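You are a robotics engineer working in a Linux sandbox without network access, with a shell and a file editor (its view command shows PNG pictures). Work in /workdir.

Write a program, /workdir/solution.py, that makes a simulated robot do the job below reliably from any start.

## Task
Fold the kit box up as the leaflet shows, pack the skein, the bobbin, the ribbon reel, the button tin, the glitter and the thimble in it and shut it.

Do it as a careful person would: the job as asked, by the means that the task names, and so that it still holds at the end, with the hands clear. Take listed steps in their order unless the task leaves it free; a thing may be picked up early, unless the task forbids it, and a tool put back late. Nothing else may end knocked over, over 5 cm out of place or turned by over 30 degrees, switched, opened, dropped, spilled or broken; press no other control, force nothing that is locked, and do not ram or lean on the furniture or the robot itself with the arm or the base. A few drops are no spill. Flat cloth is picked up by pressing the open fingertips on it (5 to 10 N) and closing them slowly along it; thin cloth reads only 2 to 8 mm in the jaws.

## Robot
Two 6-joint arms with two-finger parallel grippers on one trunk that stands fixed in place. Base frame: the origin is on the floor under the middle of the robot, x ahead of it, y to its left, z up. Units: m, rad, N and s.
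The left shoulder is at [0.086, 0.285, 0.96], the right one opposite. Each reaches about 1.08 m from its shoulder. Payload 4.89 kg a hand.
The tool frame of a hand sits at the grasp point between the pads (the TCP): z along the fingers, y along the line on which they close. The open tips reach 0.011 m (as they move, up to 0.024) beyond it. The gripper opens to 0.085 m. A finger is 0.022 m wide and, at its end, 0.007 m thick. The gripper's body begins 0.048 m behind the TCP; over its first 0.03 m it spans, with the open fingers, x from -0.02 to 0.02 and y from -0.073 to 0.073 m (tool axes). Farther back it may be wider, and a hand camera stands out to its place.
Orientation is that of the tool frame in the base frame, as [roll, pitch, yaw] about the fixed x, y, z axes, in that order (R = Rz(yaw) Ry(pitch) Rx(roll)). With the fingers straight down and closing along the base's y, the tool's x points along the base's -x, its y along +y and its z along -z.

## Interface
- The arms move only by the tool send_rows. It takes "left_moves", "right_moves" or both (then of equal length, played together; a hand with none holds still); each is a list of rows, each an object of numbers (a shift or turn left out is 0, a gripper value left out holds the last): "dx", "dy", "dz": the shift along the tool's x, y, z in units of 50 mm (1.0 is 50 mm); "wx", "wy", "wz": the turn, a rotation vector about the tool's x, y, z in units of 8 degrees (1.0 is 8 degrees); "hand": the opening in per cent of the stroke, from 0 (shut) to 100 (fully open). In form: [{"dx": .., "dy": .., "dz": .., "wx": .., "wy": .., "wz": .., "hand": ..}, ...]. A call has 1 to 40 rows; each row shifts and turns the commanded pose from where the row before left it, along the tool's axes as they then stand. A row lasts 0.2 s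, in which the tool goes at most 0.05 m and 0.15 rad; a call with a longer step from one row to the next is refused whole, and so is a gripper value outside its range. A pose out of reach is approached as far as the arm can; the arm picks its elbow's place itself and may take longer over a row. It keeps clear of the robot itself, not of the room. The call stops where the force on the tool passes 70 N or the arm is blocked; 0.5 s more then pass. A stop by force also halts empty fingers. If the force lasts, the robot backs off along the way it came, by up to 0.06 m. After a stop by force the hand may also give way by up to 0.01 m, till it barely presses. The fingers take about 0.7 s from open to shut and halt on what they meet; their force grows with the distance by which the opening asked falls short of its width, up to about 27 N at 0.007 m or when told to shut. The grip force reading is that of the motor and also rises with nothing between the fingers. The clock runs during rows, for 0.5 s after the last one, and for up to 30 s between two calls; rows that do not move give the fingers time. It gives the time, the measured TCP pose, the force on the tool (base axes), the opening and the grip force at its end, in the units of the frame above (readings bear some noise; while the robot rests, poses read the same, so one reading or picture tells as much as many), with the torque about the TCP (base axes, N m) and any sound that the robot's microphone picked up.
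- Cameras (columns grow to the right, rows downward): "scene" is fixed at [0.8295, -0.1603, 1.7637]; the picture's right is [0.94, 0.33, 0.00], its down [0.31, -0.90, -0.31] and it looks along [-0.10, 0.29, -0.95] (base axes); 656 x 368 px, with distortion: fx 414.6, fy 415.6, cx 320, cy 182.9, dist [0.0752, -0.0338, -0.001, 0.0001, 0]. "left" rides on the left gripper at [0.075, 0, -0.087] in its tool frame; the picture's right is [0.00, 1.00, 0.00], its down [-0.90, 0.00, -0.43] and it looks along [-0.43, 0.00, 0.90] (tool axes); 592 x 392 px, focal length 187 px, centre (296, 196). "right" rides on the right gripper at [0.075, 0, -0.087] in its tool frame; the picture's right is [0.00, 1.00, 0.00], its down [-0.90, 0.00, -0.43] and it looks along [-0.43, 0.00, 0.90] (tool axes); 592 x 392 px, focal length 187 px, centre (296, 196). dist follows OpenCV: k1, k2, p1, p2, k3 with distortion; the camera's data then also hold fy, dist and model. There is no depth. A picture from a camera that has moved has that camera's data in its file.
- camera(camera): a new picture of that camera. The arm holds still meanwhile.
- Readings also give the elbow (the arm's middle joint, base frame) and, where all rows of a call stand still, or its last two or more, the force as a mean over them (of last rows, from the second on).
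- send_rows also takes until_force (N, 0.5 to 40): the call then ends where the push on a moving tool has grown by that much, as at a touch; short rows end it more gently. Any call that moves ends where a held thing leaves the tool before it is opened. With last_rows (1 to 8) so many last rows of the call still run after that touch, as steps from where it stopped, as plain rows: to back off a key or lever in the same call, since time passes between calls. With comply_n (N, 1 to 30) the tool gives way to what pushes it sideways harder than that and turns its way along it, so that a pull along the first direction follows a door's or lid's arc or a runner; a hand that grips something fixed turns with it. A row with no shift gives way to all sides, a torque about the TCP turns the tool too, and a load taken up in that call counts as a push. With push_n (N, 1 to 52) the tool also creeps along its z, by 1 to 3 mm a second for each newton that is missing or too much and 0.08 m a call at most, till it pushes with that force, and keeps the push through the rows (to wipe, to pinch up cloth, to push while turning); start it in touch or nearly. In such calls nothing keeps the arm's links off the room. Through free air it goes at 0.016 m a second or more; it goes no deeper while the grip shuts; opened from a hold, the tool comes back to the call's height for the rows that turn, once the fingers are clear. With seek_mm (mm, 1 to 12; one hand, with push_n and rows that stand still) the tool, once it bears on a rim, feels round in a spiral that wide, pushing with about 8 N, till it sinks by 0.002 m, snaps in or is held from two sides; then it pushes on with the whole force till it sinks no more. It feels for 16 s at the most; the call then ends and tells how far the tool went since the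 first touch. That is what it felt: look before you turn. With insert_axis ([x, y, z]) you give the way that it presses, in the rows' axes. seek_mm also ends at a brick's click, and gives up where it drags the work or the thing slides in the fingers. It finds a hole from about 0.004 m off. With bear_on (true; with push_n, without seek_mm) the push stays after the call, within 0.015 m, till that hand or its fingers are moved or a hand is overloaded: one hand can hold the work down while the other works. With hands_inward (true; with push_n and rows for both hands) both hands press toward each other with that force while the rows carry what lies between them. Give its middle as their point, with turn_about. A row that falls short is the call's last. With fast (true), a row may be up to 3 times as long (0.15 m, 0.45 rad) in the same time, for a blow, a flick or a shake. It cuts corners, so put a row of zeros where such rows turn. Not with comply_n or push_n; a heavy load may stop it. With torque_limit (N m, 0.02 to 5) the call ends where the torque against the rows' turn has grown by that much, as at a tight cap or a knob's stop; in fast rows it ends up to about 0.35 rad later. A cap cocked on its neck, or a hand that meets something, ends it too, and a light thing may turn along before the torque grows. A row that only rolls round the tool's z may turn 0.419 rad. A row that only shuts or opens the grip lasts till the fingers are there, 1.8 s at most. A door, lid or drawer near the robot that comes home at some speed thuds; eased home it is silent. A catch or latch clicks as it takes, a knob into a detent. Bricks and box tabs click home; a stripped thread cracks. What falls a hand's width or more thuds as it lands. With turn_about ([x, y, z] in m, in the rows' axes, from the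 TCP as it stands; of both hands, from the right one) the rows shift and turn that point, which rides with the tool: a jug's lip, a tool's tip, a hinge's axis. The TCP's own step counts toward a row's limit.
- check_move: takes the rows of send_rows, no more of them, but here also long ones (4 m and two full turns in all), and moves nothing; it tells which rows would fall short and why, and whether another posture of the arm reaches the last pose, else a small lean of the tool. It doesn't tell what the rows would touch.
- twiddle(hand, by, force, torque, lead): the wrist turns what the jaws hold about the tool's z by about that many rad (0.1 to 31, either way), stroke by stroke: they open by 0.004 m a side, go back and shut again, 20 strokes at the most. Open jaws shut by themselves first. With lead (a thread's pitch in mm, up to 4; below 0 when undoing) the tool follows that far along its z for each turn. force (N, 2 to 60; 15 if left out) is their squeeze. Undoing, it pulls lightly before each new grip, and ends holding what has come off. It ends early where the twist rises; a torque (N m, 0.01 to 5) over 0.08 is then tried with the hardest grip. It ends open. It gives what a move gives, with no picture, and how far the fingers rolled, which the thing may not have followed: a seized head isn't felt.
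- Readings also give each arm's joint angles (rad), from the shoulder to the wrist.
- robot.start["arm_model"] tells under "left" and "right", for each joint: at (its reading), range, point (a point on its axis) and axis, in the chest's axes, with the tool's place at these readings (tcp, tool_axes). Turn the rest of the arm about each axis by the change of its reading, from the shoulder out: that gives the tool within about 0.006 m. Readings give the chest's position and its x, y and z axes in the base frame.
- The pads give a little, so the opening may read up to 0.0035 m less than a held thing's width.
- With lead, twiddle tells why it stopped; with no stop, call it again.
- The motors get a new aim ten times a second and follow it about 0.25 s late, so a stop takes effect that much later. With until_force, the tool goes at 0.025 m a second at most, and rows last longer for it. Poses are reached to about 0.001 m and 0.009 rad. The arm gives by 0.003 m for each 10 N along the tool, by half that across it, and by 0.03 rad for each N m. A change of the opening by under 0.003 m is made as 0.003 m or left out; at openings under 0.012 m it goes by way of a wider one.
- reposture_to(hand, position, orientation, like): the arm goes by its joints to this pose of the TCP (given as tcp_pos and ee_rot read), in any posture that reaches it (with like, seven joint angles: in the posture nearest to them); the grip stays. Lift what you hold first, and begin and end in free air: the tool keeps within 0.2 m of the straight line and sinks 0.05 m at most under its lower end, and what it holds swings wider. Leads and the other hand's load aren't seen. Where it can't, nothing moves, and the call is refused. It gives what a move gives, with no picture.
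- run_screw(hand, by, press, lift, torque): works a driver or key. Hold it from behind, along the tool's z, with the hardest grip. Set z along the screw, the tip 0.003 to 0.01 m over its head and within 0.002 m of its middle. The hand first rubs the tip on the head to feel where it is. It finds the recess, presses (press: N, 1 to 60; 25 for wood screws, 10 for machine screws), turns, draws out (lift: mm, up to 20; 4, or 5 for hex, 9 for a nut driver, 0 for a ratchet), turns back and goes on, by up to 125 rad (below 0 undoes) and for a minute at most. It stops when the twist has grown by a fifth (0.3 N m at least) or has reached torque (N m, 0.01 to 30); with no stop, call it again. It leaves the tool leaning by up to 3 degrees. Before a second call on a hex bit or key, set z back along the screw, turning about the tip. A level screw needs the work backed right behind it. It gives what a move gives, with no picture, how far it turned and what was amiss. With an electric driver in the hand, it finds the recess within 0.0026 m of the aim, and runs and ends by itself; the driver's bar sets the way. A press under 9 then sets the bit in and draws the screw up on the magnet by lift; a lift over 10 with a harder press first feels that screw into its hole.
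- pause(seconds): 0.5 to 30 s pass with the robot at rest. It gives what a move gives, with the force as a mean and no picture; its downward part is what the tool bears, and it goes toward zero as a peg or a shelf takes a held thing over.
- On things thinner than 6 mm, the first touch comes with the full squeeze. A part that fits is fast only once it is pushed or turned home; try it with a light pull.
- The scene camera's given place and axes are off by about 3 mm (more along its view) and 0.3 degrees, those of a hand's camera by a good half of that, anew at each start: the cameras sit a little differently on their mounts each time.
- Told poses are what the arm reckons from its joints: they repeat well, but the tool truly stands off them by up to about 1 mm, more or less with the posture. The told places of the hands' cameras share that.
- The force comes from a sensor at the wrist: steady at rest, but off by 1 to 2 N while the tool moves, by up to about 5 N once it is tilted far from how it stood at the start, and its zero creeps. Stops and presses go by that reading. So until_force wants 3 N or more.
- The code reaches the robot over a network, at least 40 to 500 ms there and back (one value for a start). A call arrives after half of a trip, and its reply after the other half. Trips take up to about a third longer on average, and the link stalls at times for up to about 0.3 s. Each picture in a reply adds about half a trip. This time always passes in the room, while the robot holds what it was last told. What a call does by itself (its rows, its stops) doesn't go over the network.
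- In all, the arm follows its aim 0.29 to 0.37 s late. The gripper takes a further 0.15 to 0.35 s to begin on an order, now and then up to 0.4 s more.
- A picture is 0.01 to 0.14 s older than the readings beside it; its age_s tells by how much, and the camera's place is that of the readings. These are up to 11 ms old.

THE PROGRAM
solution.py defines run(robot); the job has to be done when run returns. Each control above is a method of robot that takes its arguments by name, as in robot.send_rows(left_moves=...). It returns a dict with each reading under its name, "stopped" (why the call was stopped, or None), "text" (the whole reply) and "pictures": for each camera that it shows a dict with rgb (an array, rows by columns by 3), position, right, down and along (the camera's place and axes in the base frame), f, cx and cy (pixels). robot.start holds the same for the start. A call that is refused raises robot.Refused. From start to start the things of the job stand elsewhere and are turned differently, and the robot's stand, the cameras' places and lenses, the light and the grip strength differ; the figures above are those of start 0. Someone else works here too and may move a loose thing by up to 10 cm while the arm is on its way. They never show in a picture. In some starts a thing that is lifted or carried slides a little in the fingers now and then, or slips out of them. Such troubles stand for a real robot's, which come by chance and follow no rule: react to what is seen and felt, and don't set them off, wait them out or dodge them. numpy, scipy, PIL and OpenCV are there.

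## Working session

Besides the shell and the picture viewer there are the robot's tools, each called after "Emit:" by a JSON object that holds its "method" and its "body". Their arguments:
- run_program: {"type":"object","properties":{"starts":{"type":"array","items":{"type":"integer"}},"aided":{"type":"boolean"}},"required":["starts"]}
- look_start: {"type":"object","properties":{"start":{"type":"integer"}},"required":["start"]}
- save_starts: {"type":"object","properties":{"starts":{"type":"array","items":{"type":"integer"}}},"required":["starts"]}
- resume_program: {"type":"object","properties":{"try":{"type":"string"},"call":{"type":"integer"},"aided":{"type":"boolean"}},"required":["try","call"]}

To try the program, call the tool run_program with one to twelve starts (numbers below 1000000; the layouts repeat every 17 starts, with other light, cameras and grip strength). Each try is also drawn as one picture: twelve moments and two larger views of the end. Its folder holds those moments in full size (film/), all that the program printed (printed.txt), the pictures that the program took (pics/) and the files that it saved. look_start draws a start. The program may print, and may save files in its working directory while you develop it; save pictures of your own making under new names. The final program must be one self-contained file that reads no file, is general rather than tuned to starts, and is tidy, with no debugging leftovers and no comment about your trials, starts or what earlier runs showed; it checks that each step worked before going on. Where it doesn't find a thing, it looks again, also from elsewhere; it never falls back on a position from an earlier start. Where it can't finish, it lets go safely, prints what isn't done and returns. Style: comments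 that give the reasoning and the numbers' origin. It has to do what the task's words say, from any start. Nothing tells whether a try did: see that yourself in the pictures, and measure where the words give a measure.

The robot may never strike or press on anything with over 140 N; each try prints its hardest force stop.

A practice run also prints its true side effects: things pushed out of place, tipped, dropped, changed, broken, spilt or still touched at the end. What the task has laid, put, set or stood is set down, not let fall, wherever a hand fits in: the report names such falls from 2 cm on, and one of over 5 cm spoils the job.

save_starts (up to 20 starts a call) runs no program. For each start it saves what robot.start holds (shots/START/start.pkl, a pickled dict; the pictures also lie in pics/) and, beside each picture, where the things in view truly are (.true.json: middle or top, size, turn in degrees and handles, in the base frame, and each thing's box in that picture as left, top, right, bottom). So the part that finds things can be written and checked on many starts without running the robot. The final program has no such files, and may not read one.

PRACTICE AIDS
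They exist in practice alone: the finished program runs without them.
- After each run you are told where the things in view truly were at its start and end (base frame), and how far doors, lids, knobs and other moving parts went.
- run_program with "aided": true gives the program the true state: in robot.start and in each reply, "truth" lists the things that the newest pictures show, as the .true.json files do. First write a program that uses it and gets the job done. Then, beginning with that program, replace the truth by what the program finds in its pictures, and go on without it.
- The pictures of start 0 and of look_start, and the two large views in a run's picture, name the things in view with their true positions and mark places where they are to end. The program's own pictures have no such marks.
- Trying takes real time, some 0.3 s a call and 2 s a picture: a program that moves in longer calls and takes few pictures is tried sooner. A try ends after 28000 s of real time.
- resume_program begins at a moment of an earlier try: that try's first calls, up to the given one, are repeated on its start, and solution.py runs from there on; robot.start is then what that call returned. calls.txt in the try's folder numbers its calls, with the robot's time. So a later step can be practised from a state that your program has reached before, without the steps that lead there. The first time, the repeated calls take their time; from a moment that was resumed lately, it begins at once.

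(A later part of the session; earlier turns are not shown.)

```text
truly, at the start (base frame, m): kit box middle [0.58, 0.221, 0.741], turned 103.0 degrees; skein middle [0.855, 0.314, 0.756], turned 132.0 degrees; kit box inside top [0.578, 0.221, 0.743], turned 103.0 degrees; bobbin middle [1.046, 0.244, 0.753], turned 83.0 degrees; ribbon reel middle [0.992, 0.099, 0.749], turned -137.0 degrees; button tin middle [0.914, 0.121, 0.75], turned 79.0 degrees; glitter middle [0.992, 0.306, 0.752], turned 99.0 degrees; thimble middle [0.935, 0.322, 0.751], turned -94.0 degrees; leaflet middle [0.575, 0.493, 0.873], turned 1.0 degrees; kit box right side middle [0.554, 0.335, 0.741], turned to 0.0 degrees (shut 90.0, open 0.0); kit box left back ear middle [0.497, 0.082, 0.741], turned to 0.0 degrees (shut 90.0, open 0.0); kit box right front ear middle [0.664, 0.36, 0.741], turned to -0.0 degrees (shut 90.0, open 0.0); kit box left side middle [0.606, 0.107, 0.741], turned to 0.0 degrees (shut 90.0, open 0.0); kit box right back ear middle [0.445, 0.311, 0.741], turned to 0.0 degrees (shut 90.0, open 0.0); kit box left lid wing middle [0.387, 0.068, 0.741], turned to 0.0 degrees (shut 90.0, open 0.0); kit box left front ear middle [0.716, 0.132, 0.741], turned to -0.0 degrees (shut 90.0, open 0.0)
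truly, at the end (base frame, m): kit box inside top [0.624, 0.099, 0.743], turned 88.0 degrees; kit box wall top middle [0.71, 0.096, 0.792], turned to 92.5 degrees (shut 90.0, open 0.0); kit box lid middle [0.619, 0.1, 0.792], turned to 92.4 degrees (shut 90.0, open 0.0); kit box lid flap middle [0.701, 0.097, 0.771], turned to 87.3 degrees (shut 90.0, open 0.0); kit box inner wall middle [0.706, 0.096, 0.767], turned to 86.7 degrees (shut 90.0, open 0.0); kit box front wall middle [0.713, 0.096, 0.767], turned to 89.5 degrees (shut 90.0, open 0.0); kit box right lid wing middle [0.626, 0.185, 0.772], turned to 93.3 degrees (shut 90.0, open 0.0); kit box right side middle [0.629, 0.191, 0.767], turned to 90.3 degrees (shut 90.0, open 0.0); kit box left lid wing middle [0.619, 0.012, 0.772], turned to 89.6 degrees (shut 90.0, open 0.0); kit box left side middle [0.623, 0.008, 0.767], turned to 90.2 degrees (shut 90.0, open 0.0); kit box back wall middle [0.538, 0.103, 0.767], turned to 87.7 degrees (shut 90.0, open 0.0); leaflet middle [0.575, 0.493, 0.873], turned 1.0 degrees
truly, parts that move: kit box right side turns from 90 (shut) to 0 (open) degrees: 0 at the start, 0 to 159.9 on the way, 90.3 at the end; kit box left back ear turns from 90 (shut) to 0 (open) degrees: 0 at the start, -75.2 to 161 on the way, 91.4 at the end; kit box right front ear turns from 90 (shut) to 0 (open) degrees: -0 at the start, -75.2 to 160.6 on the way, 89.6 at the end; kit box left side turns from 90 (shut) to 0 (open) degrees: 0 at the start, 0 to 159.9 on the way, 90.2 at the end; kit box right back ear turns from 90 (shut) to 0 (open) degrees: 0 at the start, -75.1 to 160.9 on the way, 91.7 at the end; kit box left lid wing turns from 90 (shut) to 0 (open) degrees: 0 at the start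, -0.2 to 157.6 on the way, 89.6 at the end; kit box left front ear turns from 90 (shut) to 0 (open) degrees: -0 at the start, -75.2 to 161.3 on the way, 89.6 at the end; kit box back wall turns from 90 (shut) to 0 (open) degrees: -0 at the start, -0.1 to 90.5 on the way, 87.7 at the end
The glitter gave trouble: stopped in row 5 (left hand): the held thing left the tool
The box is folded, packed and shut.

start 55: the program ran to its end; ended at 941 s after 435 calls; force stops 0; side effects: none; picture: runs/074_start55/film.png
truly, at the start (base frame, m): kit box middle [0.645, 0.358, 0.741], turned 86.0 degrees; skein middle [1.033, 0.342, 0.756], turned 78.0 degrees; kit box inside top [0.644, 0.358, 0.743], turned 86.0 degrees; bobbin middle [1.056, 0.167, 0.753], turned 118.0 degrees; ribbon reel middle [1.073, 0.248, 0.749], turned 145.0 degrees; button tin middle [0.944, 0.434, 0.75], turned -89.0 degrees; glitter middle [0.924, 0.313, 0.752], turned 124.0 degrees; thimble middle [0.986, 0.2, 0.751], turned -18.0 degrees; kit box right back ear middle [0.543, 0.483, 0.741], turned to 0.0 degrees (shut 90.0, open 0.0); kit box right side middle [0.654, 0.475, 0.741], turned to 0.0 degrees (shut 90.0, open 0.0); leaflet middle [0.783, 0.642, 0.873], turned 4.0 degrees; kit box right lid wing middle [0.432, 0.481, 0.741], turned to 0.0 degrees (shut 90.0, open 0.0); kit box back wall middle [0.534, 0.366, 0.741], turned to -0.0 degrees (shut 90.0, open 0.0); kit box lid middle [0.427, 0.374, 0.741], turned to 0.0 degrees (shut 90.0, open 0.0); kit box right front ear middle [0.766, 0.466, 0.741], turned to -0.0 degrees (shut 90.0, open 0.0); kit box left back ear middle [0.525, 0.249, 0.741], turned to 0.0 degrees (shut 90.0, open 0.0)
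truly, at the end (base frame, m): kit box inside top [0.493, 0.303, 0.743], turned 131.0 degrees; kit box wall top middle [0.558, 0.359, 0.792], turned to 92.0 degrees (shut 90.0, open 0.0); kit box lid middle [0.489, 0.3, 0.792], turned to 92.3 degrees (shut 90.0, open 0.0); kit box lid flap middle [0.551, 0.354, 0.771], turned to 87.4 degrees (shut 90.0, open 0.0); kit box inner wall middle [0.555, 0.356, 0.767], turned to 87.2 degrees (shut 90.0, open 0.0); kit box front wall middle [0.56, 0.361, 0.767], turned to 89.4 degrees (shut 90.0, open 0.0); kit box right side middle [0.434, 0.374, 0.767], turned to 89.4 degrees (shut 90.0, open 0.0); kit box left lid wing middle [0.549, 0.236, 0.772], turned to 89.7 degrees (shut 90.0, open 0.0); kit box left side middle [0.554, 0.235, 0.767], turned to 89.9 degrees (shut 90.0, open 0.0); kit box back wall middle [0.428, 0.247, 0.767], turned to 87.8 degrees (shut 90.0, open 0.0); leaflet middle [0.783, 0.642, 0.873], turned 4.0 degrees
truly, parts that move: kit box right back ear turns from 90 (shut) to 0 (open) degrees: 0 at the start, -75.4 to 162.6 on the way, 92.2 at the end; kit box right side turns from 90 (shut) to 0 (open) degrees: 0 at the start, 0 to 160 on the way, 89.4 at the end; kit box right lid wing turns from 90 (shut) to 0 (open) degrees: 0 at the start, 0 to 158.3 on the way, 92.2 at the end; kit box back wall turns from 90 (shut) to 0 (open) degrees: -0 at the start, -0.3 to 90.6 on the way, 87.8 at the end; kit box lid turns from 90 (shut) to 0 (open) degrees: 0 at the start, -0.4 to 92.3 on the way, 92.3 at the end; kit box right front ear turns from 90 (shut) to 0 (open) degrees: -0 at the start, -75.5 to 161.6 on the way, 89.6 at the end; kit box left back ear turns from 90 (shut) to 0 (open) degrees: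 0 at the start, -71.8 to 161.1 on the way, 92.3 at the end; kit box front wall turns from 90 (shut) to 0 (open) degrees: -0 at the start, -0.1 to 90.6 on the way, 89.4 at the end
The box is folded, packed and shut.

start 56: the program ran to its end; ended at 778 s after 393 calls; force stops 0; side effects: none; picture: runs/074_start56/film.png
truly, at the start (base frame, m): kit box middle [0.651, -0.152, 0.741], turned 53.0 degrees; skein middle [0.952, -0.276, 0.756], turned -167.0 degrees; kit box inside top [0.649, -0.151, 0.743], turned 53.0 degrees; bobbin middle [0.868, -0.49, 0.753], turned 145.0 degrees; ribbon reel middle [0.824, -0.382, 0.749], turned -2.0 degrees; button tin middle [0.912, -0.537, 0.75], turned -153.0 degrees; glitter middle [0.934, -0.405, 0.752], turned -156.0 degrees; thimble middle [0.804, -0.539, 0.751], turned 51.0 degrees; kit box right lid wing middle [0.537, 0.067, 0.741], turned to 0.0 degrees (shut 90.0, open 0.0); kit box right back ear middle [0.632, 0.009, 0.741], turned to 0.0 degrees (shut 90.0, open 0.0); kit box lid middle [0.476, -0.02, 0.741], turned to 0.0 degrees (shut 90.0, open 0.0); kit box back wall middle [0.561, -0.085, 0.741], turned to -0.0 degrees (shut 90.0, open 0.0); kit box left front ear middle [0.67, -0.313, 0.741], turned to -0.0 degrees (shut 90.0, open 0.0); kit box lid flap middle [0.394, 0.042, 0.741], turned to 0.0 degrees (shut 90.0, open 0.0); kit box right side middle [0.721, -0.058, 0.741], turned to 0.0 degrees (shut 90.0, open 0.0); kit box left lid wing middle [0.409, -0.103, 0.741], turned to 0.0 degrees (shut 90.0, open 0.0)
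truly, at the end (base frame, m): kit box inside top [0.623, -0.077, 0.743], turned 60.0 degrees; kit box wall top middle [0.696, -0.121, 0.792], turned to 93.1 degrees (shut 90.0, open 0.0); kit box lid middle [0.618, -0.075, 0.793], turned to 92.3 degrees (shut 90.0, open 0.0); kit box lid flap middle [0.689, -0.117, 0.772], turned to 87.4 degrees (shut 90.0, open 0.0); kit box inner wall middle [0.693, -0.119, 0.767], turned to 86.1 degrees (shut 90.0, open 0.0); kit box front wall middle [0.699, -0.122, 0.767], turned to 89.5 degrees (shut 90.0, open 0.0); kit box right side middle [0.67, 0.001, 0.767], turned to 89.9 degrees (shut 90.0, open 0.0); kit box left lid wing middle [0.577, -0.151, 0.773], turned to 90.0 degrees (shut 90.0, open 0.0); kit box left side middle [0.578, -0.157, 0.767], turned to 89.9 degrees (shut 90.0, open 0.0); kit box back wall middle [0.548, -0.034, 0.767], turned to 87.6 degrees (shut 90.0, open 0.0); leaflet middle [0.895, 0.031, 0.873], turned -51.0 degrees
truly, parts that move: kit box right lid wing turns from 90 (shut) to 0 (open) degrees: 0 at the start, 0 to 159.4 on the way, 92.5 at the end; kit box right back ear turns from 90 (shut) to 0 (open) degrees: 0 at the start, -75.1 to 160.8 on the way, 90.4 at the end; kit box lid turns from 90 (shut) to 0 (open) degrees: 0 at the start, -0.5 to 92.3 on the way, 92.3 at the end; kit box back wall turns from 90 (shut) to 0 (open) degrees: -0 at the start, -0.1 to 90.5 on the way, 87.6 at the end; kit box left front ear turns from 90 (shut) to 0 (open) degrees: -0 at the start, -74.1 to 160.2 on the way, 89.6 at the end; kit box lid flap turns from 90 (shut) to 0 (open) degrees: 0 at the start, 0 to 125.1 on the way, 87.4 at the end; kit box right side turns from 90 (shut) to 0 (open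) degrees: 0 at the start, 0 to 159.9 on the way, 89.9 at the end; kit box left lid wing turns from 90 (shut) to 0 (open) degrees: 0 at the start, 0 to 159.4 on the way, 90 at the end
The box is folded, packed and shut.

start 57: the program ran to its end; ended at 847 s after 418 calls; force stops 0; side effects: none; picture: runs/074_start57/film.png
truly, at the start (base frame, m): kit box middle [0.659, 0.279, 0.741], turned 79.0 degrees; skein middle [0.941, 0.251, 0.756], turned 96.0 degrees; kit box inside top [0.657, 0.28, 0.743], turned 79.0 degrees; bobbin middle [1.038, 0.133, 0.753], turned -95.0 degrees; ribbon reel middle [0.964, 0.362, 0.749], turned -119.0 degrees; button tin middle [0.842, 0.073, 0.75], turned 8.0 degrees; glitter middle [0.968, 0.151, 0.752], turned -113.0 degrees; thimble middle [0.864, 0.171, 0.751], turned 88.0 degrees; leaflet middle [0.718, 0.532, 0.873], turned -4.0 degrees; kit box right back ear middle [0.572, 0.416, 0.741], turned to 0.0 degrees (shut 90.0, open 0.0); kit box back wall middle [0.549, 0.301, 0.741], turned to -0.0 degrees (shut 90.0, open 0.0); kit box right side middle [0.681, 0.394, 0.741], turned to 0.0 degrees (shut 90.0, open 0.0); kit box right lid wing middle [0.461, 0.427, 0.741], turned to 0.0 degrees (shut 90.0, open 0.0); kit box lid middle [0.444, 0.321, 0.741], turned to 0.0 degrees (shut 90.0, open 0.0); kit box left back ear middle [0.527, 0.186, 0.741], turned to 0.0 degrees (shut 90.0, open 0.0); kit box right front ear middle [0.792, 0.373, 0.741], turned to -0.0 degrees (shut 90.0, open 0.0)
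truly, at the end (base frame, m): kit box inside top [0.624, 0.151, 0.743], turned 88.0 degrees; kit box wall top middle [0.71, 0.148, 0.792], turned to 92.6 degrees (shut 90.0, open 0.0); kit box lid middle [0.619, 0.151, 0.792], turned to 92.4 degrees (shut 90.0, open 0.0); kit box inner wall middle [0.706, 0.149, 0.767], turned to 86.6 degrees (shut 90.0, open 0.0); kit box front wall middle [0.713, 0.148, 0.767], turned to 89.5 degrees (shut 90.0, open 0.0); kit box right lid wing middle [0.625, 0.237, 0.772], turned to 92.5 degrees (shut 90.0, open 0.0); kit box right side middle [0.629, 0.243, 0.767], turned to 89.9 degrees (shut 90.0, open 0.0); kit box left lid wing middle [0.62, 0.064, 0.772], turned to 90.1 degrees (shut 90.0, open 0.0); kit box left side middle [0.623, 0.06, 0.767], turned to 89.9 degrees (shut 90.0, open 0.0); kit box back wall middle [0.538, 0.154, 0.767], turned to 87.7 degrees (shut 90.0, open 0.0); leaflet middle [0.718, 0.532, 0.873], turned -4.0 degrees
truly, parts that move: kit box right back ear turns from 90 (shut) to 0 (open) degrees: 0 at the start, -76.7 to 159.8 on the way, 91.3 at the end; kit box back wall turns from 90 (shut) to 0 (open) degrees: -0 at the start, -0.2 to 90.5 on the way, 87.7 at the end; kit box right side turns from 90 (shut) to 0 (open) degrees: 0 at the start, 0 to 160.4 on the way, 89.9 at the end; kit box right lid wing turns from 90 (shut) to 0 (open) degrees: 0 at the start, 0 to 158.8 on the way, 92.5 at the end; kit box lid turns from 90 (shut) to 0 (open) degrees: 0 at the start, -0.4 to 92.4 on the way, 92.4 at the end; kit box left back ear turns from 90 (shut) to 0 (open) degrees: 0 at the start, -73.6 to 161.4 on the way, 91.2 at the end; kit box right front ear turns from 90 (shut) to 0 (open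) degrees: -0 at the start, -76.7 to 156.4 on the way, 89.6 at the end; kit box front wall turns from 90 (shut) to 0 (open) degrees: -0 at the start, -0.1 to 90.6 on the way, 89.5 at the end
The thimble gave trouble: stopped in row 1 (left hand): the held thing left the tool
The box is folded, packed and shut.

start 58: the program ran to its end; ended at 860 s after 407 calls; force stops 0; side effects: none; picture: runs/074_start58/film.png
truly, at the start (base frame, m): kit box middle [0.685, -0.116, 0.741], turned 59.0 degrees; skein middle [0.975, -0.299, 0.756], turned -117.0 degrees; kit box inside top [0.683, -0.116, 0.743], turned 59.0 degrees; bobbin middle [0.86, -0.394, 0.753], turned 58.0 degrees; ribbon reel middle [0.866, -0.483, 0.749], turned -41.0 degrees; button tin middle [0.908, -0.24, 0.75], turned 10.0 degrees; glitter middle [0.737, -0.417, 0.752], turned -128.0 degrees; thimble middle [0.852, -0.547, 0.751], turned 102.0 degrees; kit box right back ear middle [0.648, 0.041, 0.741], turned to 0.0 degrees (shut 90.0, open 0.0); kit box right lid wing middle [0.547, 0.089, 0.741], turned to 0.0 degrees (shut 90.0, open 0.0); kit box right side middle [0.744, -0.015, 0.741], turned to 0.0 degrees (shut 90.0, open 0.0); kit box back wall middle [0.588, -0.059, 0.741], turned to -0.0 degrees (shut 90.0, open 0.0); kit box lid middle [0.496, -0.005, 0.741], turned to 0.0 degrees (shut 90.0, open 0.0); leaflet middle [0.92, 0.066, 0.873], turned -43.0 degrees; kit box lid flap middle [0.408, 0.047, 0.741], turned to 0.0 degrees (shut 90.0, open 0.0); kit box right front ear middle [0.841, -0.073, 0.741], turned to -0.0 degrees (shut 90.0, open 0.0)
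truly, at the end (base frame, m): kit box inside top [0.647, -0.003, 0.743], turned 59.0 degrees; kit box wall top middle [0.72, -0.046, 0.792], turned to 92.5 degrees (shut 90.0, open 0.0); kit box lid middle [0.642, 0.0, 0.79], turned to 94.0 degrees (shut 90.0, open 0.0); kit box inner wall middle [0.717, -0.044, 0.767], turned to 86.7 degrees (shut 90.0, open 0.0); kit box front wall middle [0.723, -0.048, 0.767], turned to 89.5 degrees (shut 90.0, open 0.0); kit box right lid wing middle [0.689, 0.073, 0.77], turned to 90.2 degrees (shut 90.0, open 0.0); kit box right side middle [0.695, 0.075, 0.767], turned to 89.6 degrees (shut 90.0, open 0.0); kit box left lid wing middle [0.601, -0.076, 0.77], turned to 92.7 degrees (shut 90.0, open 0.0); kit box left side middle [0.602, -0.082, 0.767], turned to 89.9 degrees (shut 90.0, open 0.0); kit box back wall middle [0.573, 0.041, 0.767], turned to 87.7 degrees (shut 90.0, open 0.0); leaflet middle [0.92, 0.066, 0.873], turned -43.0 degrees
truly, parts that move: kit box right back ear turns from 90 (shut) to 0 (open) degrees: 0 at the start, -75.8 to 160.9 on the way, 90 at the end; kit box right lid wing turns from 90 (shut) to 0 (open) degrees: 0 at the start, 0 to 157.9 on the way, 90.2 at the end; kit box right side turns from 90 (shut) to 0 (open) degrees: 0 at the start, 0 to 160.1 on the way, 89.6 at the end; kit box back wall turns from 90 (shut) to 0 (open) degrees: -0 at the start, -0.1 to 90.5 on the way, 87.7 at the end; kit box lid turns from 90 (shut) to 0 (open) degrees: 0 at the start, -0.3 to 94 on the way, 94 at the end; kit box lid flap turns from 90 (shut) to 0 (open) degrees: 0 at the start, 0 to 122.9 on the way, 85.7 at the end; kit box right front ear turns from 90 (shut) to 0 (open) degrees: -0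 at the start, -75.9 to 160.5 on the way, 89.6 at the end; kit box front wall turns from 90 (shut) to 0 (open) degrees: -0 at the start, -0 to 90.6 on the way, 89.5 at the end
The box is folded, packed and shut.

start 59: the program ran to its end; ended at 912 s after 422 calls; force stops 0; side effects: none; picture: runs/074_start59/film.png
truly, at the start (base frame, m): kit box middle [0.616, 0.268, 0.741], turned 91.0 degrees; skein middle [1.084, 0.242, 0.756], turned 80.0 degrees; kit box inside top [0.614, 0.268, 0.743], turned 91.0 degrees; bobbin middle [0.939, 0.374, 0.753], turned 124.0 degrees; ribbon reel middle [0.933, 0.205, 0.749], turned -120.0 degrees; button tin middle [1.009, 0.428, 0.75], turned -68.0 degrees; glitter middle [0.91, 0.278, 0.752], turned -23.0 degrees; thimble middle [0.889, 0.368, 0.751], turned 43.0 degrees; kit box right back ear middle [0.502, 0.382, 0.741], turned to 0.0 degrees (shut 90.0, open 0.0); kit box right lid wing middle [0.391, 0.37, 0.741], turned to 0.0 degrees (shut 90.0, open 0.0); kit box back wall middle [0.504, 0.266, 0.741], turned to -0.0 degrees (shut 90.0, open 0.0); kit box right side middle [0.613, 0.385, 0.741], turned to 0.0 degrees (shut 90.0, open 0.0); kit box lid middle [0.397, 0.263, 0.741], turned to 0.0 degrees (shut 90.0, open 0.0); kit box lid flap middle [0.294, 0.261, 0.741], turned to 0.0 degrees (shut 90.0, open 0.0); kit box left back ear middle [0.507, 0.149, 0.741], turned to 0.0 degrees (shut 90.0, open 0.0); kit box left side middle [0.618, 0.151, 0.741], turned to 0.0 degrees (shut 90.0, open 0.0)
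truly, at the end (base frame, m): kit box inside top [0.62, 0.175, 0.743], turned 88.0 degrees; kit box wall top middle [0.705, 0.173, 0.792], turned to 91.8 degrees (shut 90.0, open 0.0); kit box lid middle [0.615, 0.175, 0.792], turned to 92.5 degrees (shut 90.0, open 0.0); kit box inner wall middle [0.701, 0.173, 0.767], turned to 87.4 degrees (shut 90.0, open 0.0); kit box front wall middle [0.708, 0.172, 0.767], turned to 89.4 degrees (shut 90.0, open 0.0); kit box right lid wing middle [0.62, 0.261, 0.772], turned to 92.1 degrees (shut 90.0, open 0.0); kit box right side middle [0.624, 0.266, 0.767], turned to 89.9 degrees (shut 90.0, open 0.0); kit box left lid wing middle [0.616, 0.088, 0.772], turned to 89.8 degrees (shut 90.0, open 0.0); kit box left side middle [0.619, 0.083, 0.767], turned to 89.9 degrees (shut 90.0, open 0.0); kit box back wall middle [0.534, 0.177, 0.767], turned to 87.7 degrees (shut 90.0, open 0.0)
truly, parts that move: kit box right back ear turns from 90 (shut) to 0 (open) degrees: 0 at the start, -75.1 to 160.7 on the way, 91.5 at the end; kit box right lid wing turns from 90 (shut) to 0 (open) degrees: 0 at the start, 0 to 158 on the way, 92.1 at the end; kit box back wall turns from 90 (shut) to 0 (open) degrees: -0 at the start, -0.2 to 90.5 on the way, 87.7 at the end; kit box right side turns from 90 (shut) to 0 (open) degrees: 0 at the start, 0 to 159.9 on the way, 89.9 at the end; kit box lid turns from 90 (shut) to 0 (open) degrees: 0 at the start, -0.4 to 92.5 on the way, 92.5 at the end; kit box lid flap turns from 90 (shut) to 0 (open) degrees: 0 at the start, 0 to 120.6 on the way, 87.2 at the end; kit box left back ear turns from 90 (shut) to 0 (open) degrees: 0 at the start, -72.1 to 162.4 on the way, 91.3 at the end;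 kit box left side turns from 90 (shut) to 0 (open) degrees: 0 at the start, 0 to 159 on the way, 89.9 at the end
The box is folded, packed and shut.

start 60: the program ran to its end; ended at 1008 s after 433 calls; force stops 0; side effects: none; picture: runs/074_start60/film.png
truly, at the start (base frame, m): kit box middle [0.608, 0.242, 0.741], turned 91.0 degrees; skein middle [0.902, 0.384, 0.756], turned -80.0 degrees; kit box inside top [0.606, 0.242, 0.743], turned 91.0 degrees; bobbin middle [0.948, 0.273, 0.753], turned -152.0 degrees; ribbon reel middle [0.874, 0.151, 0.749], turned 65.0 degrees; button tin middle [0.948, 0.181, 0.75], turned 18.0 degrees; glitter middle [1.005, 0.353, 0.752], turned 11.0 degrees; thimble middle [1.046, 0.108, 0.751], turned -93.0 degrees; leaflet middle [0.737, 0.572, 0.873], turned 8.0 degrees; kit box left side middle [0.609, 0.125, 0.741], turned to 0.0 degrees (shut 90.0, open 0.0); kit box left back ear middle [0.497, 0.124, 0.741], turned to 0.0 degrees (shut 90.0, open 0.0); kit box right side middle [0.606, 0.36, 0.741], turned to 0.0 degrees (shut 90.0, open 0.0); kit box right back ear middle [0.495, 0.358, 0.741], turned to 0.0 degrees (shut 90.0, open 0.0); kit box right front ear middle [0.719, 0.361, 0.741], turned to -0.0 degrees (shut 90.0, open 0.0); kit box left front ear middle [0.722, 0.127, 0.741], turned to -0.0 degrees (shut 90.0, open 0.0); kit box left lid wing middle [0.386, 0.133, 0.741], turned to 0.0 degrees (shut 90.0, open 0.0)
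truly, at the end (base frame, m): kit box inside top [0.552, 0.199, 0.743], turned 131.0 degrees; kit box wall top middle [0.616, 0.255, 0.792], turned to 91.4 degrees (shut 90.0, open 0.0); kit box lid middle [0.548, 0.196, 0.791], turned to 93.0 degrees (shut 90.0, open 0.0); kit box inner wall middle [0.613, 0.253, 0.767], turned to 87.8 degrees (shut 90.0, open 0.0); kit box front wall middle [0.618, 0.258, 0.767], turned to 89.4 degrees (shut 90.0, open 0.0); kit box right lid wing middle [0.493, 0.263, 0.771], turned to 92.0 degrees (shut 90.0, open 0.0); kit box right side middle [0.493, 0.27, 0.767], turned to 89.8 degrees (shut 90.0, open 0.0); kit box left lid wing middle [0.607, 0.133, 0.771], turned to 90.1 degrees (shut 90.0, open 0.0); kit box left side middle [0.613, 0.132, 0.767], turned to 89.9 degrees (shut 90.0, open 0.0); kit box back wall middle [0.487, 0.143, 0.767], turned to 87.8 degrees (shut 90.0, open 0.0); leaflet middle [0.737, 0.572, 0.873], turned 8.0 degrees
truly, parts that move: kit box left side turns from 90 (shut) to 0 (open) degrees: 0 at the start, 0 to 159.7 on the way, 89.9 at the end; kit box left back ear turns from 90 (shut) to 0 (open) degrees: 0 at the start, -74.5 to 162 on the way, 92 at the end; kit box right side turns from 90 (shut) to 0 (open) degrees: 0 at the start, 0 to 159.5 on the way, 89.8 at the end; kit box right back ear turns from 90 (shut) to 0 (open) degrees: 0 at the start, -73.9 to 160.1 on the way, 92 at the end; kit box right front ear turns from 90 (shut) to 0 (open) degrees: -0 at the start, -73.9 to 162.6 on the way, 89.6 at the end; kit box left front ear turns from 90 (shut) to 0 (open) degrees: -0 at the start, -74.5 to 160.7 on the way, 89.6 at the end; kit box left lid wing turns from 90 (shut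) to 0 (open) degrees: 0 at the start, -2.1 to 156.4 on the way, 90.1 at the end; kit box back wall turns from 90 (shut) to 0 (open) degrees: -0 at the start, -0.1 to 90.5 on the way, 87.8 at the end
The box is folded, packed and shut.

start 61: the program ran to its end; ended at 822 s after 393 calls; force stops 0; side effects: none; picture: runs/074_start61/film.png
truly, at the start (base frame, m): kit box middle [0.677, -0.132, 0.741], turned 79.0 degrees; skein middle [0.633, -0.366, 0.756], turned -123.0 degrees; kit box inside top [0.676, -0.132, 0.743], turned 79.0 degrees; bobbin middle [0.836, -0.344, 0.753], turned 66.0 degrees; ribbon reel middle [0.896, -0.304, 0.749], turned -27.0 degrees; button tin middle [0.89, -0.545, 0.75], turned -62.0 degrees; glitter middle [0.951, -0.265, 0.752], turned 12.0 degrees; thimble middle [1.037, -0.368, 0.751], turned 68.0 degrees; kit box right back ear middle [0.591, 0.005, 0.741], turned to 0.0 degrees (shut 90.0, open 0.0); kit box right lid wing middle [0.48, 0.016, 0.741], turned to 0.0 degrees (shut 90.0, open 0.0); kit box back wall middle [0.567, -0.11, 0.741], turned to -0.0 degrees (shut 90.0, open 0.0); kit box lid middle [0.462, -0.089, 0.741], turned to 0.0 degrees (shut 90.0, open 0.0); kit box right side middle [0.7, -0.017, 0.741], turned to 0.0 degrees (shut 90.0, open 0.0); kit box lid flap middle [0.362, -0.069, 0.741], turned to -0.0 degrees (shut 90.0, open 0.0); kit box left back ear middle [0.545, -0.225, 0.741], turned to 0.0 degrees (shut 90.0, open 0.0); kit box left lid wing middle [0.438, -0.193, 0.741], turned to 0.0 degrees (shut 90.0, open 0.0)
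truly, at the end (base frame, m): kit box inside top [0.645, 0.0, 0.743], turned 60.0 degrees; kit box wall top middle [0.718, -0.043, 0.792], turned to 92.5 degrees (shut 90.0, open 0.0); kit box lid middle [0.64, 0.002, 0.793], turned to 92.1 degrees (shut 90.0, open 0.0); kit box inner wall middle [0.715, -0.041, 0.767], turned to 86.7 degrees (shut 90.0, open 0.0); kit box front wall middle [0.721, -0.045, 0.767], turned to 89.5 degrees (shut 90.0, open 0.0); kit box right lid wing middle [0.687, 0.075, 0.773], turned to 91.0 degrees (shut 90.0, open 0.0); kit box right side middle [0.692, 0.078, 0.767], turned to 89.9 degrees (shut 90.0, open 0.0); kit box left lid wing middle [0.599, -0.075, 0.773], turned to 90.3 degrees (shut 90.0, open 0.0); kit box left side middle [0.6, -0.081, 0.767], turned to 89.7 degrees (shut 90.0, open 0.0); kit box back wall middle [0.57, 0.043, 0.767], turned to 87.9 degrees (shut 90.0, open 0.0); leaflet middle [1.032, -0.046, 0.873], turned -39.0 degrees
truly, parts that move: kit box right back ear turns from 90 (shut) to 0 (open) degrees: 0 at the start, -72.9 to 163.6 on the way, 92.8 at the end; kit box right lid wing turns from 90 (shut) to 0 (open) degrees: 0 at the start, 0 to 156.5 on the way, 91 at the end; kit box back wall turns from 90 (shut) to 0 (open) degrees: -0 at the start, -0.1 to 90.6 on the way, 87.9 at the end; kit box lid turns from 90 (shut) to 0 (open) degrees: 0 at the start, -0.3 to 92.1 on the way, 92.1 at the end; kit box right side turns from 90 (shut) to 0 (open) degrees: 0 at the start, 0 to 159.2 on the way, 89.9 at the end; kit box lid flap turns from 90 (shut) to 0 (open) degrees: -0 at the start, -0 to 124 on the way, 87.7 at the end; kit box left back ear turns from 90 (shut) to 0 (open) degrees: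 0 at the start, -73.6 to 161.7 on the way, 92.6 at the end; kit box left lid wing turns from 90 (shut) to 0 (open) degrees: 0 at the start, 0 to 159.9 on the way, 90.3 at the end
The box is folded, packed and shut.

start 62: the program ran to its end; ended at 199 s after 74 calls; force stops 0; side effects: none; picture: runs/074_start62/film.png
truly, at the start (base frame, m): kit box middle [0.549, 0.365, 0.741], turned 101.0 degrees; skein middle [0.895, 0.345, 0.756], turned 115.0 degrees; kit box inside top [0.548, 0.364, 0.743], turned 101.0 degrees; bobbin middle [0.79, 0.295, 0.753], turned -52.0 degrees; ribbon reel middle [0.892, 0.237, 0.749], turned -12.0 degrees; button tin middle [0.799, 0.21, 0.75], turned -106.0 degrees; glitter middle [0.895, 0.527, 0.752], turned 159.0 degrees; thimble middle [0.915, 0.421, 0.751], turned -44.0 degrees; leaflet middle [0.618, 0.68, 0.873], turned 0.0 degrees; kit box right side middle [0.526, 0.48, 0.741], turned to 0.0 degrees (shut 90.0, open 0.0); kit box right front ear middle [0.637, 0.502, 0.741], turned to -0.0 degrees (shut 90.0, open 0.0); kit box right back ear middle [0.417, 0.457, 0.741], turned to 0.0 degrees (shut 90.0, open 0.0); kit box front wall middle [0.66, 0.387, 0.741], turned to -0.0 degrees (shut 90.0, open 0.0); kit box back wall middle [0.439, 0.343, 0.741], turned to -0.0 degrees (shut 90.0, open 0.0); kit box right lid wing middle [0.31, 0.426, 0.741], turned to 0.0 degrees (shut 90.0, open 0.0); kit box wall top middle [0.688, 0.393, 0.741], turned to -0.0 degrees (shut 90.0, open 0.0)
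truly, at the end (base frame, m): kit box middle [0.549, 0.365, 0.741], turned 101.0 degrees; skein middle [0.895, 0.345, 0.756], turned 115.0 degrees; kit box inside top [0.548, 0.364, 0.743], turned 101.0 degrees; bobbin middle [0.79, 0.295, 0.753], turned -52.0 degrees; ribbon reel middle [0.892, 0.237, 0.749], turned -12.0 degrees; button tin middle [0.799, 0.21, 0.75], turned -106.0 degrees; glitter middle [0.895, 0.527, 0.752], turned 159.0 degrees; thimble middle [0.915, 0.421, 0.751], turned -44.0 degrees; leaflet middle [0.618, 0.68, 0.873], turned 0.0 degrees; kit box right back ear middle [0.417, 0.458, 0.742], turned to 0.0 degrees (shut 90.0, open 0.0); kit box right side middle [0.526, 0.48, 0.742], turned to 0.0 degrees (shut 90.0, open 0.0); kit box right lid wing middle [0.31, 0.426, 0.742], turned to 0.0 degrees (shut 90.0, open 0.0); kit box right front ear middle [0.637, 0.502, 0.742], turned to -0.0 degrees (shut 90.0, open 0.0); kit box back wall middle [0.439, 0.343, 0.742], turned to 0.0 degrees (shut 90.0, open 0.0); kit box lid middle [0.334, 0.322, 0.742], turned to -0.0 degrees (shut 90.0, open 0.0); kit box lid flap middle [0.234, 0.301, 0.741], turned to -0.0 degrees (shut 90.0, open 0.0)
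truly, parts that move: kit box right side turns from 90 (shut) to 0 (open) degrees: 0 at the start, 0 to 0 on the way, 0 at the end; kit box right front ear turns from 90 (shut) to 0 (open) degrees: -0 at the start, -0 to -0 on the way, -0 at the end; kit box right back ear turns from 90 (shut) to 0 (open) degrees: 0 at the start, 0 to 0 on the way, 0 at the end; kit box front wall turns from 90 (shut) to 0 (open) degrees: -0 at the start, -0 to -0 on the way, -0 at the end; kit box back wall turns from 90 (shut) to 0 (open) degrees: -0 at the start, -0 to -0 on the way, 0 at the end; kit box right lid wing turns from 90 (shut) to 0 (open) degrees: 0 at the start, 0 to 0 on the way, 0 at the end; kit box wall top turns from 90 (shut) to 0 (open) degrees: -0 at the start, -0 to -0 on the way, -0 at the end; kit box left back ear turns from 90 (shut) to 0 (open) degrees: 0 at the start, 0 to 0 on the way, 0 at the end
Stopped: the button tin was not found.
Not done: find the blank and the six things, fold the right side, make room for the left side, fold the left side, fold the right front ear, fold the left front ear, fold the right back ear, fold the left back ear, fold the front wall, make room for the right wing, fold the right wing, fold the left wing, fold the flap, fold the back wall, pack the skein, pack the bobbin, pack the ribbon reel, pack the button tin, pack the glitter, pack the thimble, count the contents, shut the lid.
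```

```bash
cd /workdir && grep -n "=====" runs/074_start51/log.txt | tail -3; awk '/===== fold the back wall/{f=1} f' runs/074_start51/log.txt | cut -c1-220 | head -70
```

```text
396:===== fold the left wing call 242
428:===== fold the flap call 265
456:===== fold the back wall call 284
===== fold the back wall call 284
    begin 9.6 fetch ['left', 'skein', '', ''] least 32 
285 t532 L[426.6 178.9  81.9] F[-1. -1. -1.] w51.1  
    off l [-0.3  0.1 -1. ] [ 0.3  0.  -0.1]
286   pic left true@[0.3 0.1] 0.2 tilt0 rs=90 rbe=91 lbe=92 bw=34 flap=70 rw=90 lw=92
      near skein 90 0.79/1.0 1
      near button tin 0 0.67/1.0 1
      near thimble 0 0.61/1.0 1
    begin 9.6 fetch ['left', 'skein', '', ''] least 32 
287 t534 L[426.6 178.7  82.2] F[ 0. -0.  0.] w51.1  
    off l [ 0.7 -0.  -0.7] [ 0.2  0.  -0.2]
288 t535 L[441.  173.9  54.2] F[0. 1. 0.] w51.1  
289 t537 L[460.7 167.2  16.5] F[-0.  0.  1.] w51.1 r[-166.2  -85.8  193.5] F[-3. -0.  1.] w42.0  
290 t539 L[460.8 167.4  16.7] F[0. 1. 0.] w19.9  
291 t540 L[460.8 167.4  16.7] F[-1.  0.  0.] w17.3 r[-166.1  -85.8  193.5] F[-3. -0.  1.] w42.0  
292 t542 L[460.8 167.4  16.7] F[-0.  1.  0.] w13.1 r[-166.1  -85.8  193.5] F[-3. -0.  1.] w42.0  
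PRINT The skein gave trouble: the left jaws hold nothing
293 t543 r[-166.1  -85.8  193.5] F[-3.  0.  1.] w42.0  
294 t545 L[460.8 167.4  16.7] F[-0.  1.  0.] w43.1 r[-166.1  -85.8  193.5] F[-3. -0.  1.] w42.0  
295 t546 L[460.9 167.4  74.1] F[0. 1. 0.] w43.1 r[-166.1  -85.8  193.5] F[-3.  0.  1.] w42.0  
    begin 2.1 look_from ['left', ''] least 85 
296 t548 L[388.2 203.5 148.7] F[-1.  1.  0.] w84.7 r[-166.1  -85.7  193.5] F[-3.  0.  1.] w42.0  
    off l [-0.2 -0.3 -0.9] [ 0.  -0.2 -0.2]
    TRUE skein [1114.  302.  756.] inbox [493.3 230.7  16.5] yaw -90.0 tilt 0
297   pic left true@[0.3 0.1] 0.2 tilt0 rs=90 rbe=91 lbe=92 bw=34 flap=70 rw=90 lw=92
      near skein 90 0.00/1.0 1
      near skein 90 0.65/1.0 1
    begin 4.2 look_from ['left', ''] least 52 
298 t555 L[458.6 209.7 150.2] F[-0.  0.  0.] w84.7 r[-166.1  -85.8  193.5] F[-3.  0.  0.] w42.0  
    off l [ 0.3 -0.8 -0.8] [ 0.1 -0.1  0.2]
299   pic left true@[0.3 0.1] 0.2 tilt0 rs=90 rbe=91 lbe=92 bw=34 flap=70 rw=90 lw=92
    begin 3.0 look_from ['left', ''] least 61 
300 t561 L[406.5 253.6 127.6] F[ 0. -1.  0.] w84.7 r[-166.1  -85.7  193.5] F[-3.  1.  1.] w42.0  
    off l [ 0.3 -0.9 -0.9] [ 0.1 -0.2  0.2]
301   pic left true@[0.3 0.1] 0.2 tilt0 rs=90 rbe=91 lbe=92 bw=34 flap=70 rw=90 lw=92
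      near skein 90 0.71/1.0 2
    found skein [1107.1  302.8] tip 90 yaw 91 inbox [486.4 231. ]  err 7
PRINT The skein gave trouble: the arms have no way to do it
    begin 3.9 look_from ['left', ''] least 24 
302 t564 L[410.5 283.3 142.2] F[ 0.  0. -0.] w84.7 r[-166.1  -85.7  193.5] F[-3.  0.  1.] w42.0  
    off l [ 0.5 -0.4 -0.2] [ 0.  -0.  -0.2]
303   pic left true@[0.3 0.1] 0.2 tilt0 rs=90 rfe=90 rbe=91 ls=90 lbe=92 iw=86 bw=34 flap=70 rw=90 lw=92
      near skein 90 0.55/1.0 1
    found skein [1099.1  302.8] tip 90 yaw 91 inbox [478.4 230.6]  err 15
    begin 12.1 fetch ['left', 'skein', '', ''] least 14 
304 t568 L[436.8 226.5  79.9] F[ 0. -0.  0.] w49.6  
    off l [ 0.1 -1.1 -0.8] [ 0.1 -0.3  0.1]
305   pic left true@[0.3 0.1] 0.2 tilt0 rs=90 rfe=90 rbe=91 ls=90 lbe=92 iw=86 bw=34 flap=70 rw=90 lw=92
      near skein 90 0.46/1.0 1
    begin 3.3 look_from ['left', ''] least 72 
306 t570 L[404.9 264.8 149.9] F[-0. -0. -1.] w85.0  
    off l [ 0.1 -0.4 -0.2] [-0.1 -0.3  0.2]
307   pic left true@[0.3 0.1] 0.2 tilt0 rs=90 rbe=91 lbe=92 bw=34 flap=70 rw=90 lw=92
      near skein 90 0.73/1.0 1
    found skein [1106.1  302.8] tip 90 yaw 91 inbox [485.4 231. ]  err 8
PRINT The skein gave trouble: the arms have no way to do it
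    begin 3.9 look_from ['left', ''] least 24 
308 t573 L[408.9 283.3 142.4] F[-0. -0.  0.] w85.0 r[-166.2  -85.4  193.4] F[-3.  0.  1.] w42.0  
    off l [-0.2 -0.4 -0.1] [ 0.2 -0.4  0.2]
309   pic left true@[0.3 0.1] 0.2 tilt0 rs=90 rfe=90 rbe=91 ls=90 lbe=92 iw=86 bw=34 flap=70 rw=90 lw=92
      near skein 90 0.57/1.0 1
    found skein [1098.1  303.8] tip 90 yaw 97 inbox [477.3 231.5]  err 16
    begin 10.8 fetch ['left', 'skein', '', ''] least 26 
310 t577 L[436.6 223.6  79.5] F[-0.  0. -0.] w49.2  
    off l [ 0.5 -0.7 -1.2] [ 0.1 -0.2  0.2]
311   pic left true@[0.3 0.1] 0.2 tilt0 rs=90 rfe=90 rbe=91 ls=90 lbe=92 bw=34 flap=70 rw=90 lw=92
      near skein 90 0.49/1.0 1
    begin 3.0 look_from ['left', ''] least 73 
312 t579 L[404.4 265.5 149.4] F[ 0.  0. -0.] w85.0 r[-166.1  -85.5  193.3] F[-3.  0.  1.] w42.0  
    off l [ 0.7 -0.7 -0.6] [ 0.1 -0.2 -0.1]
```

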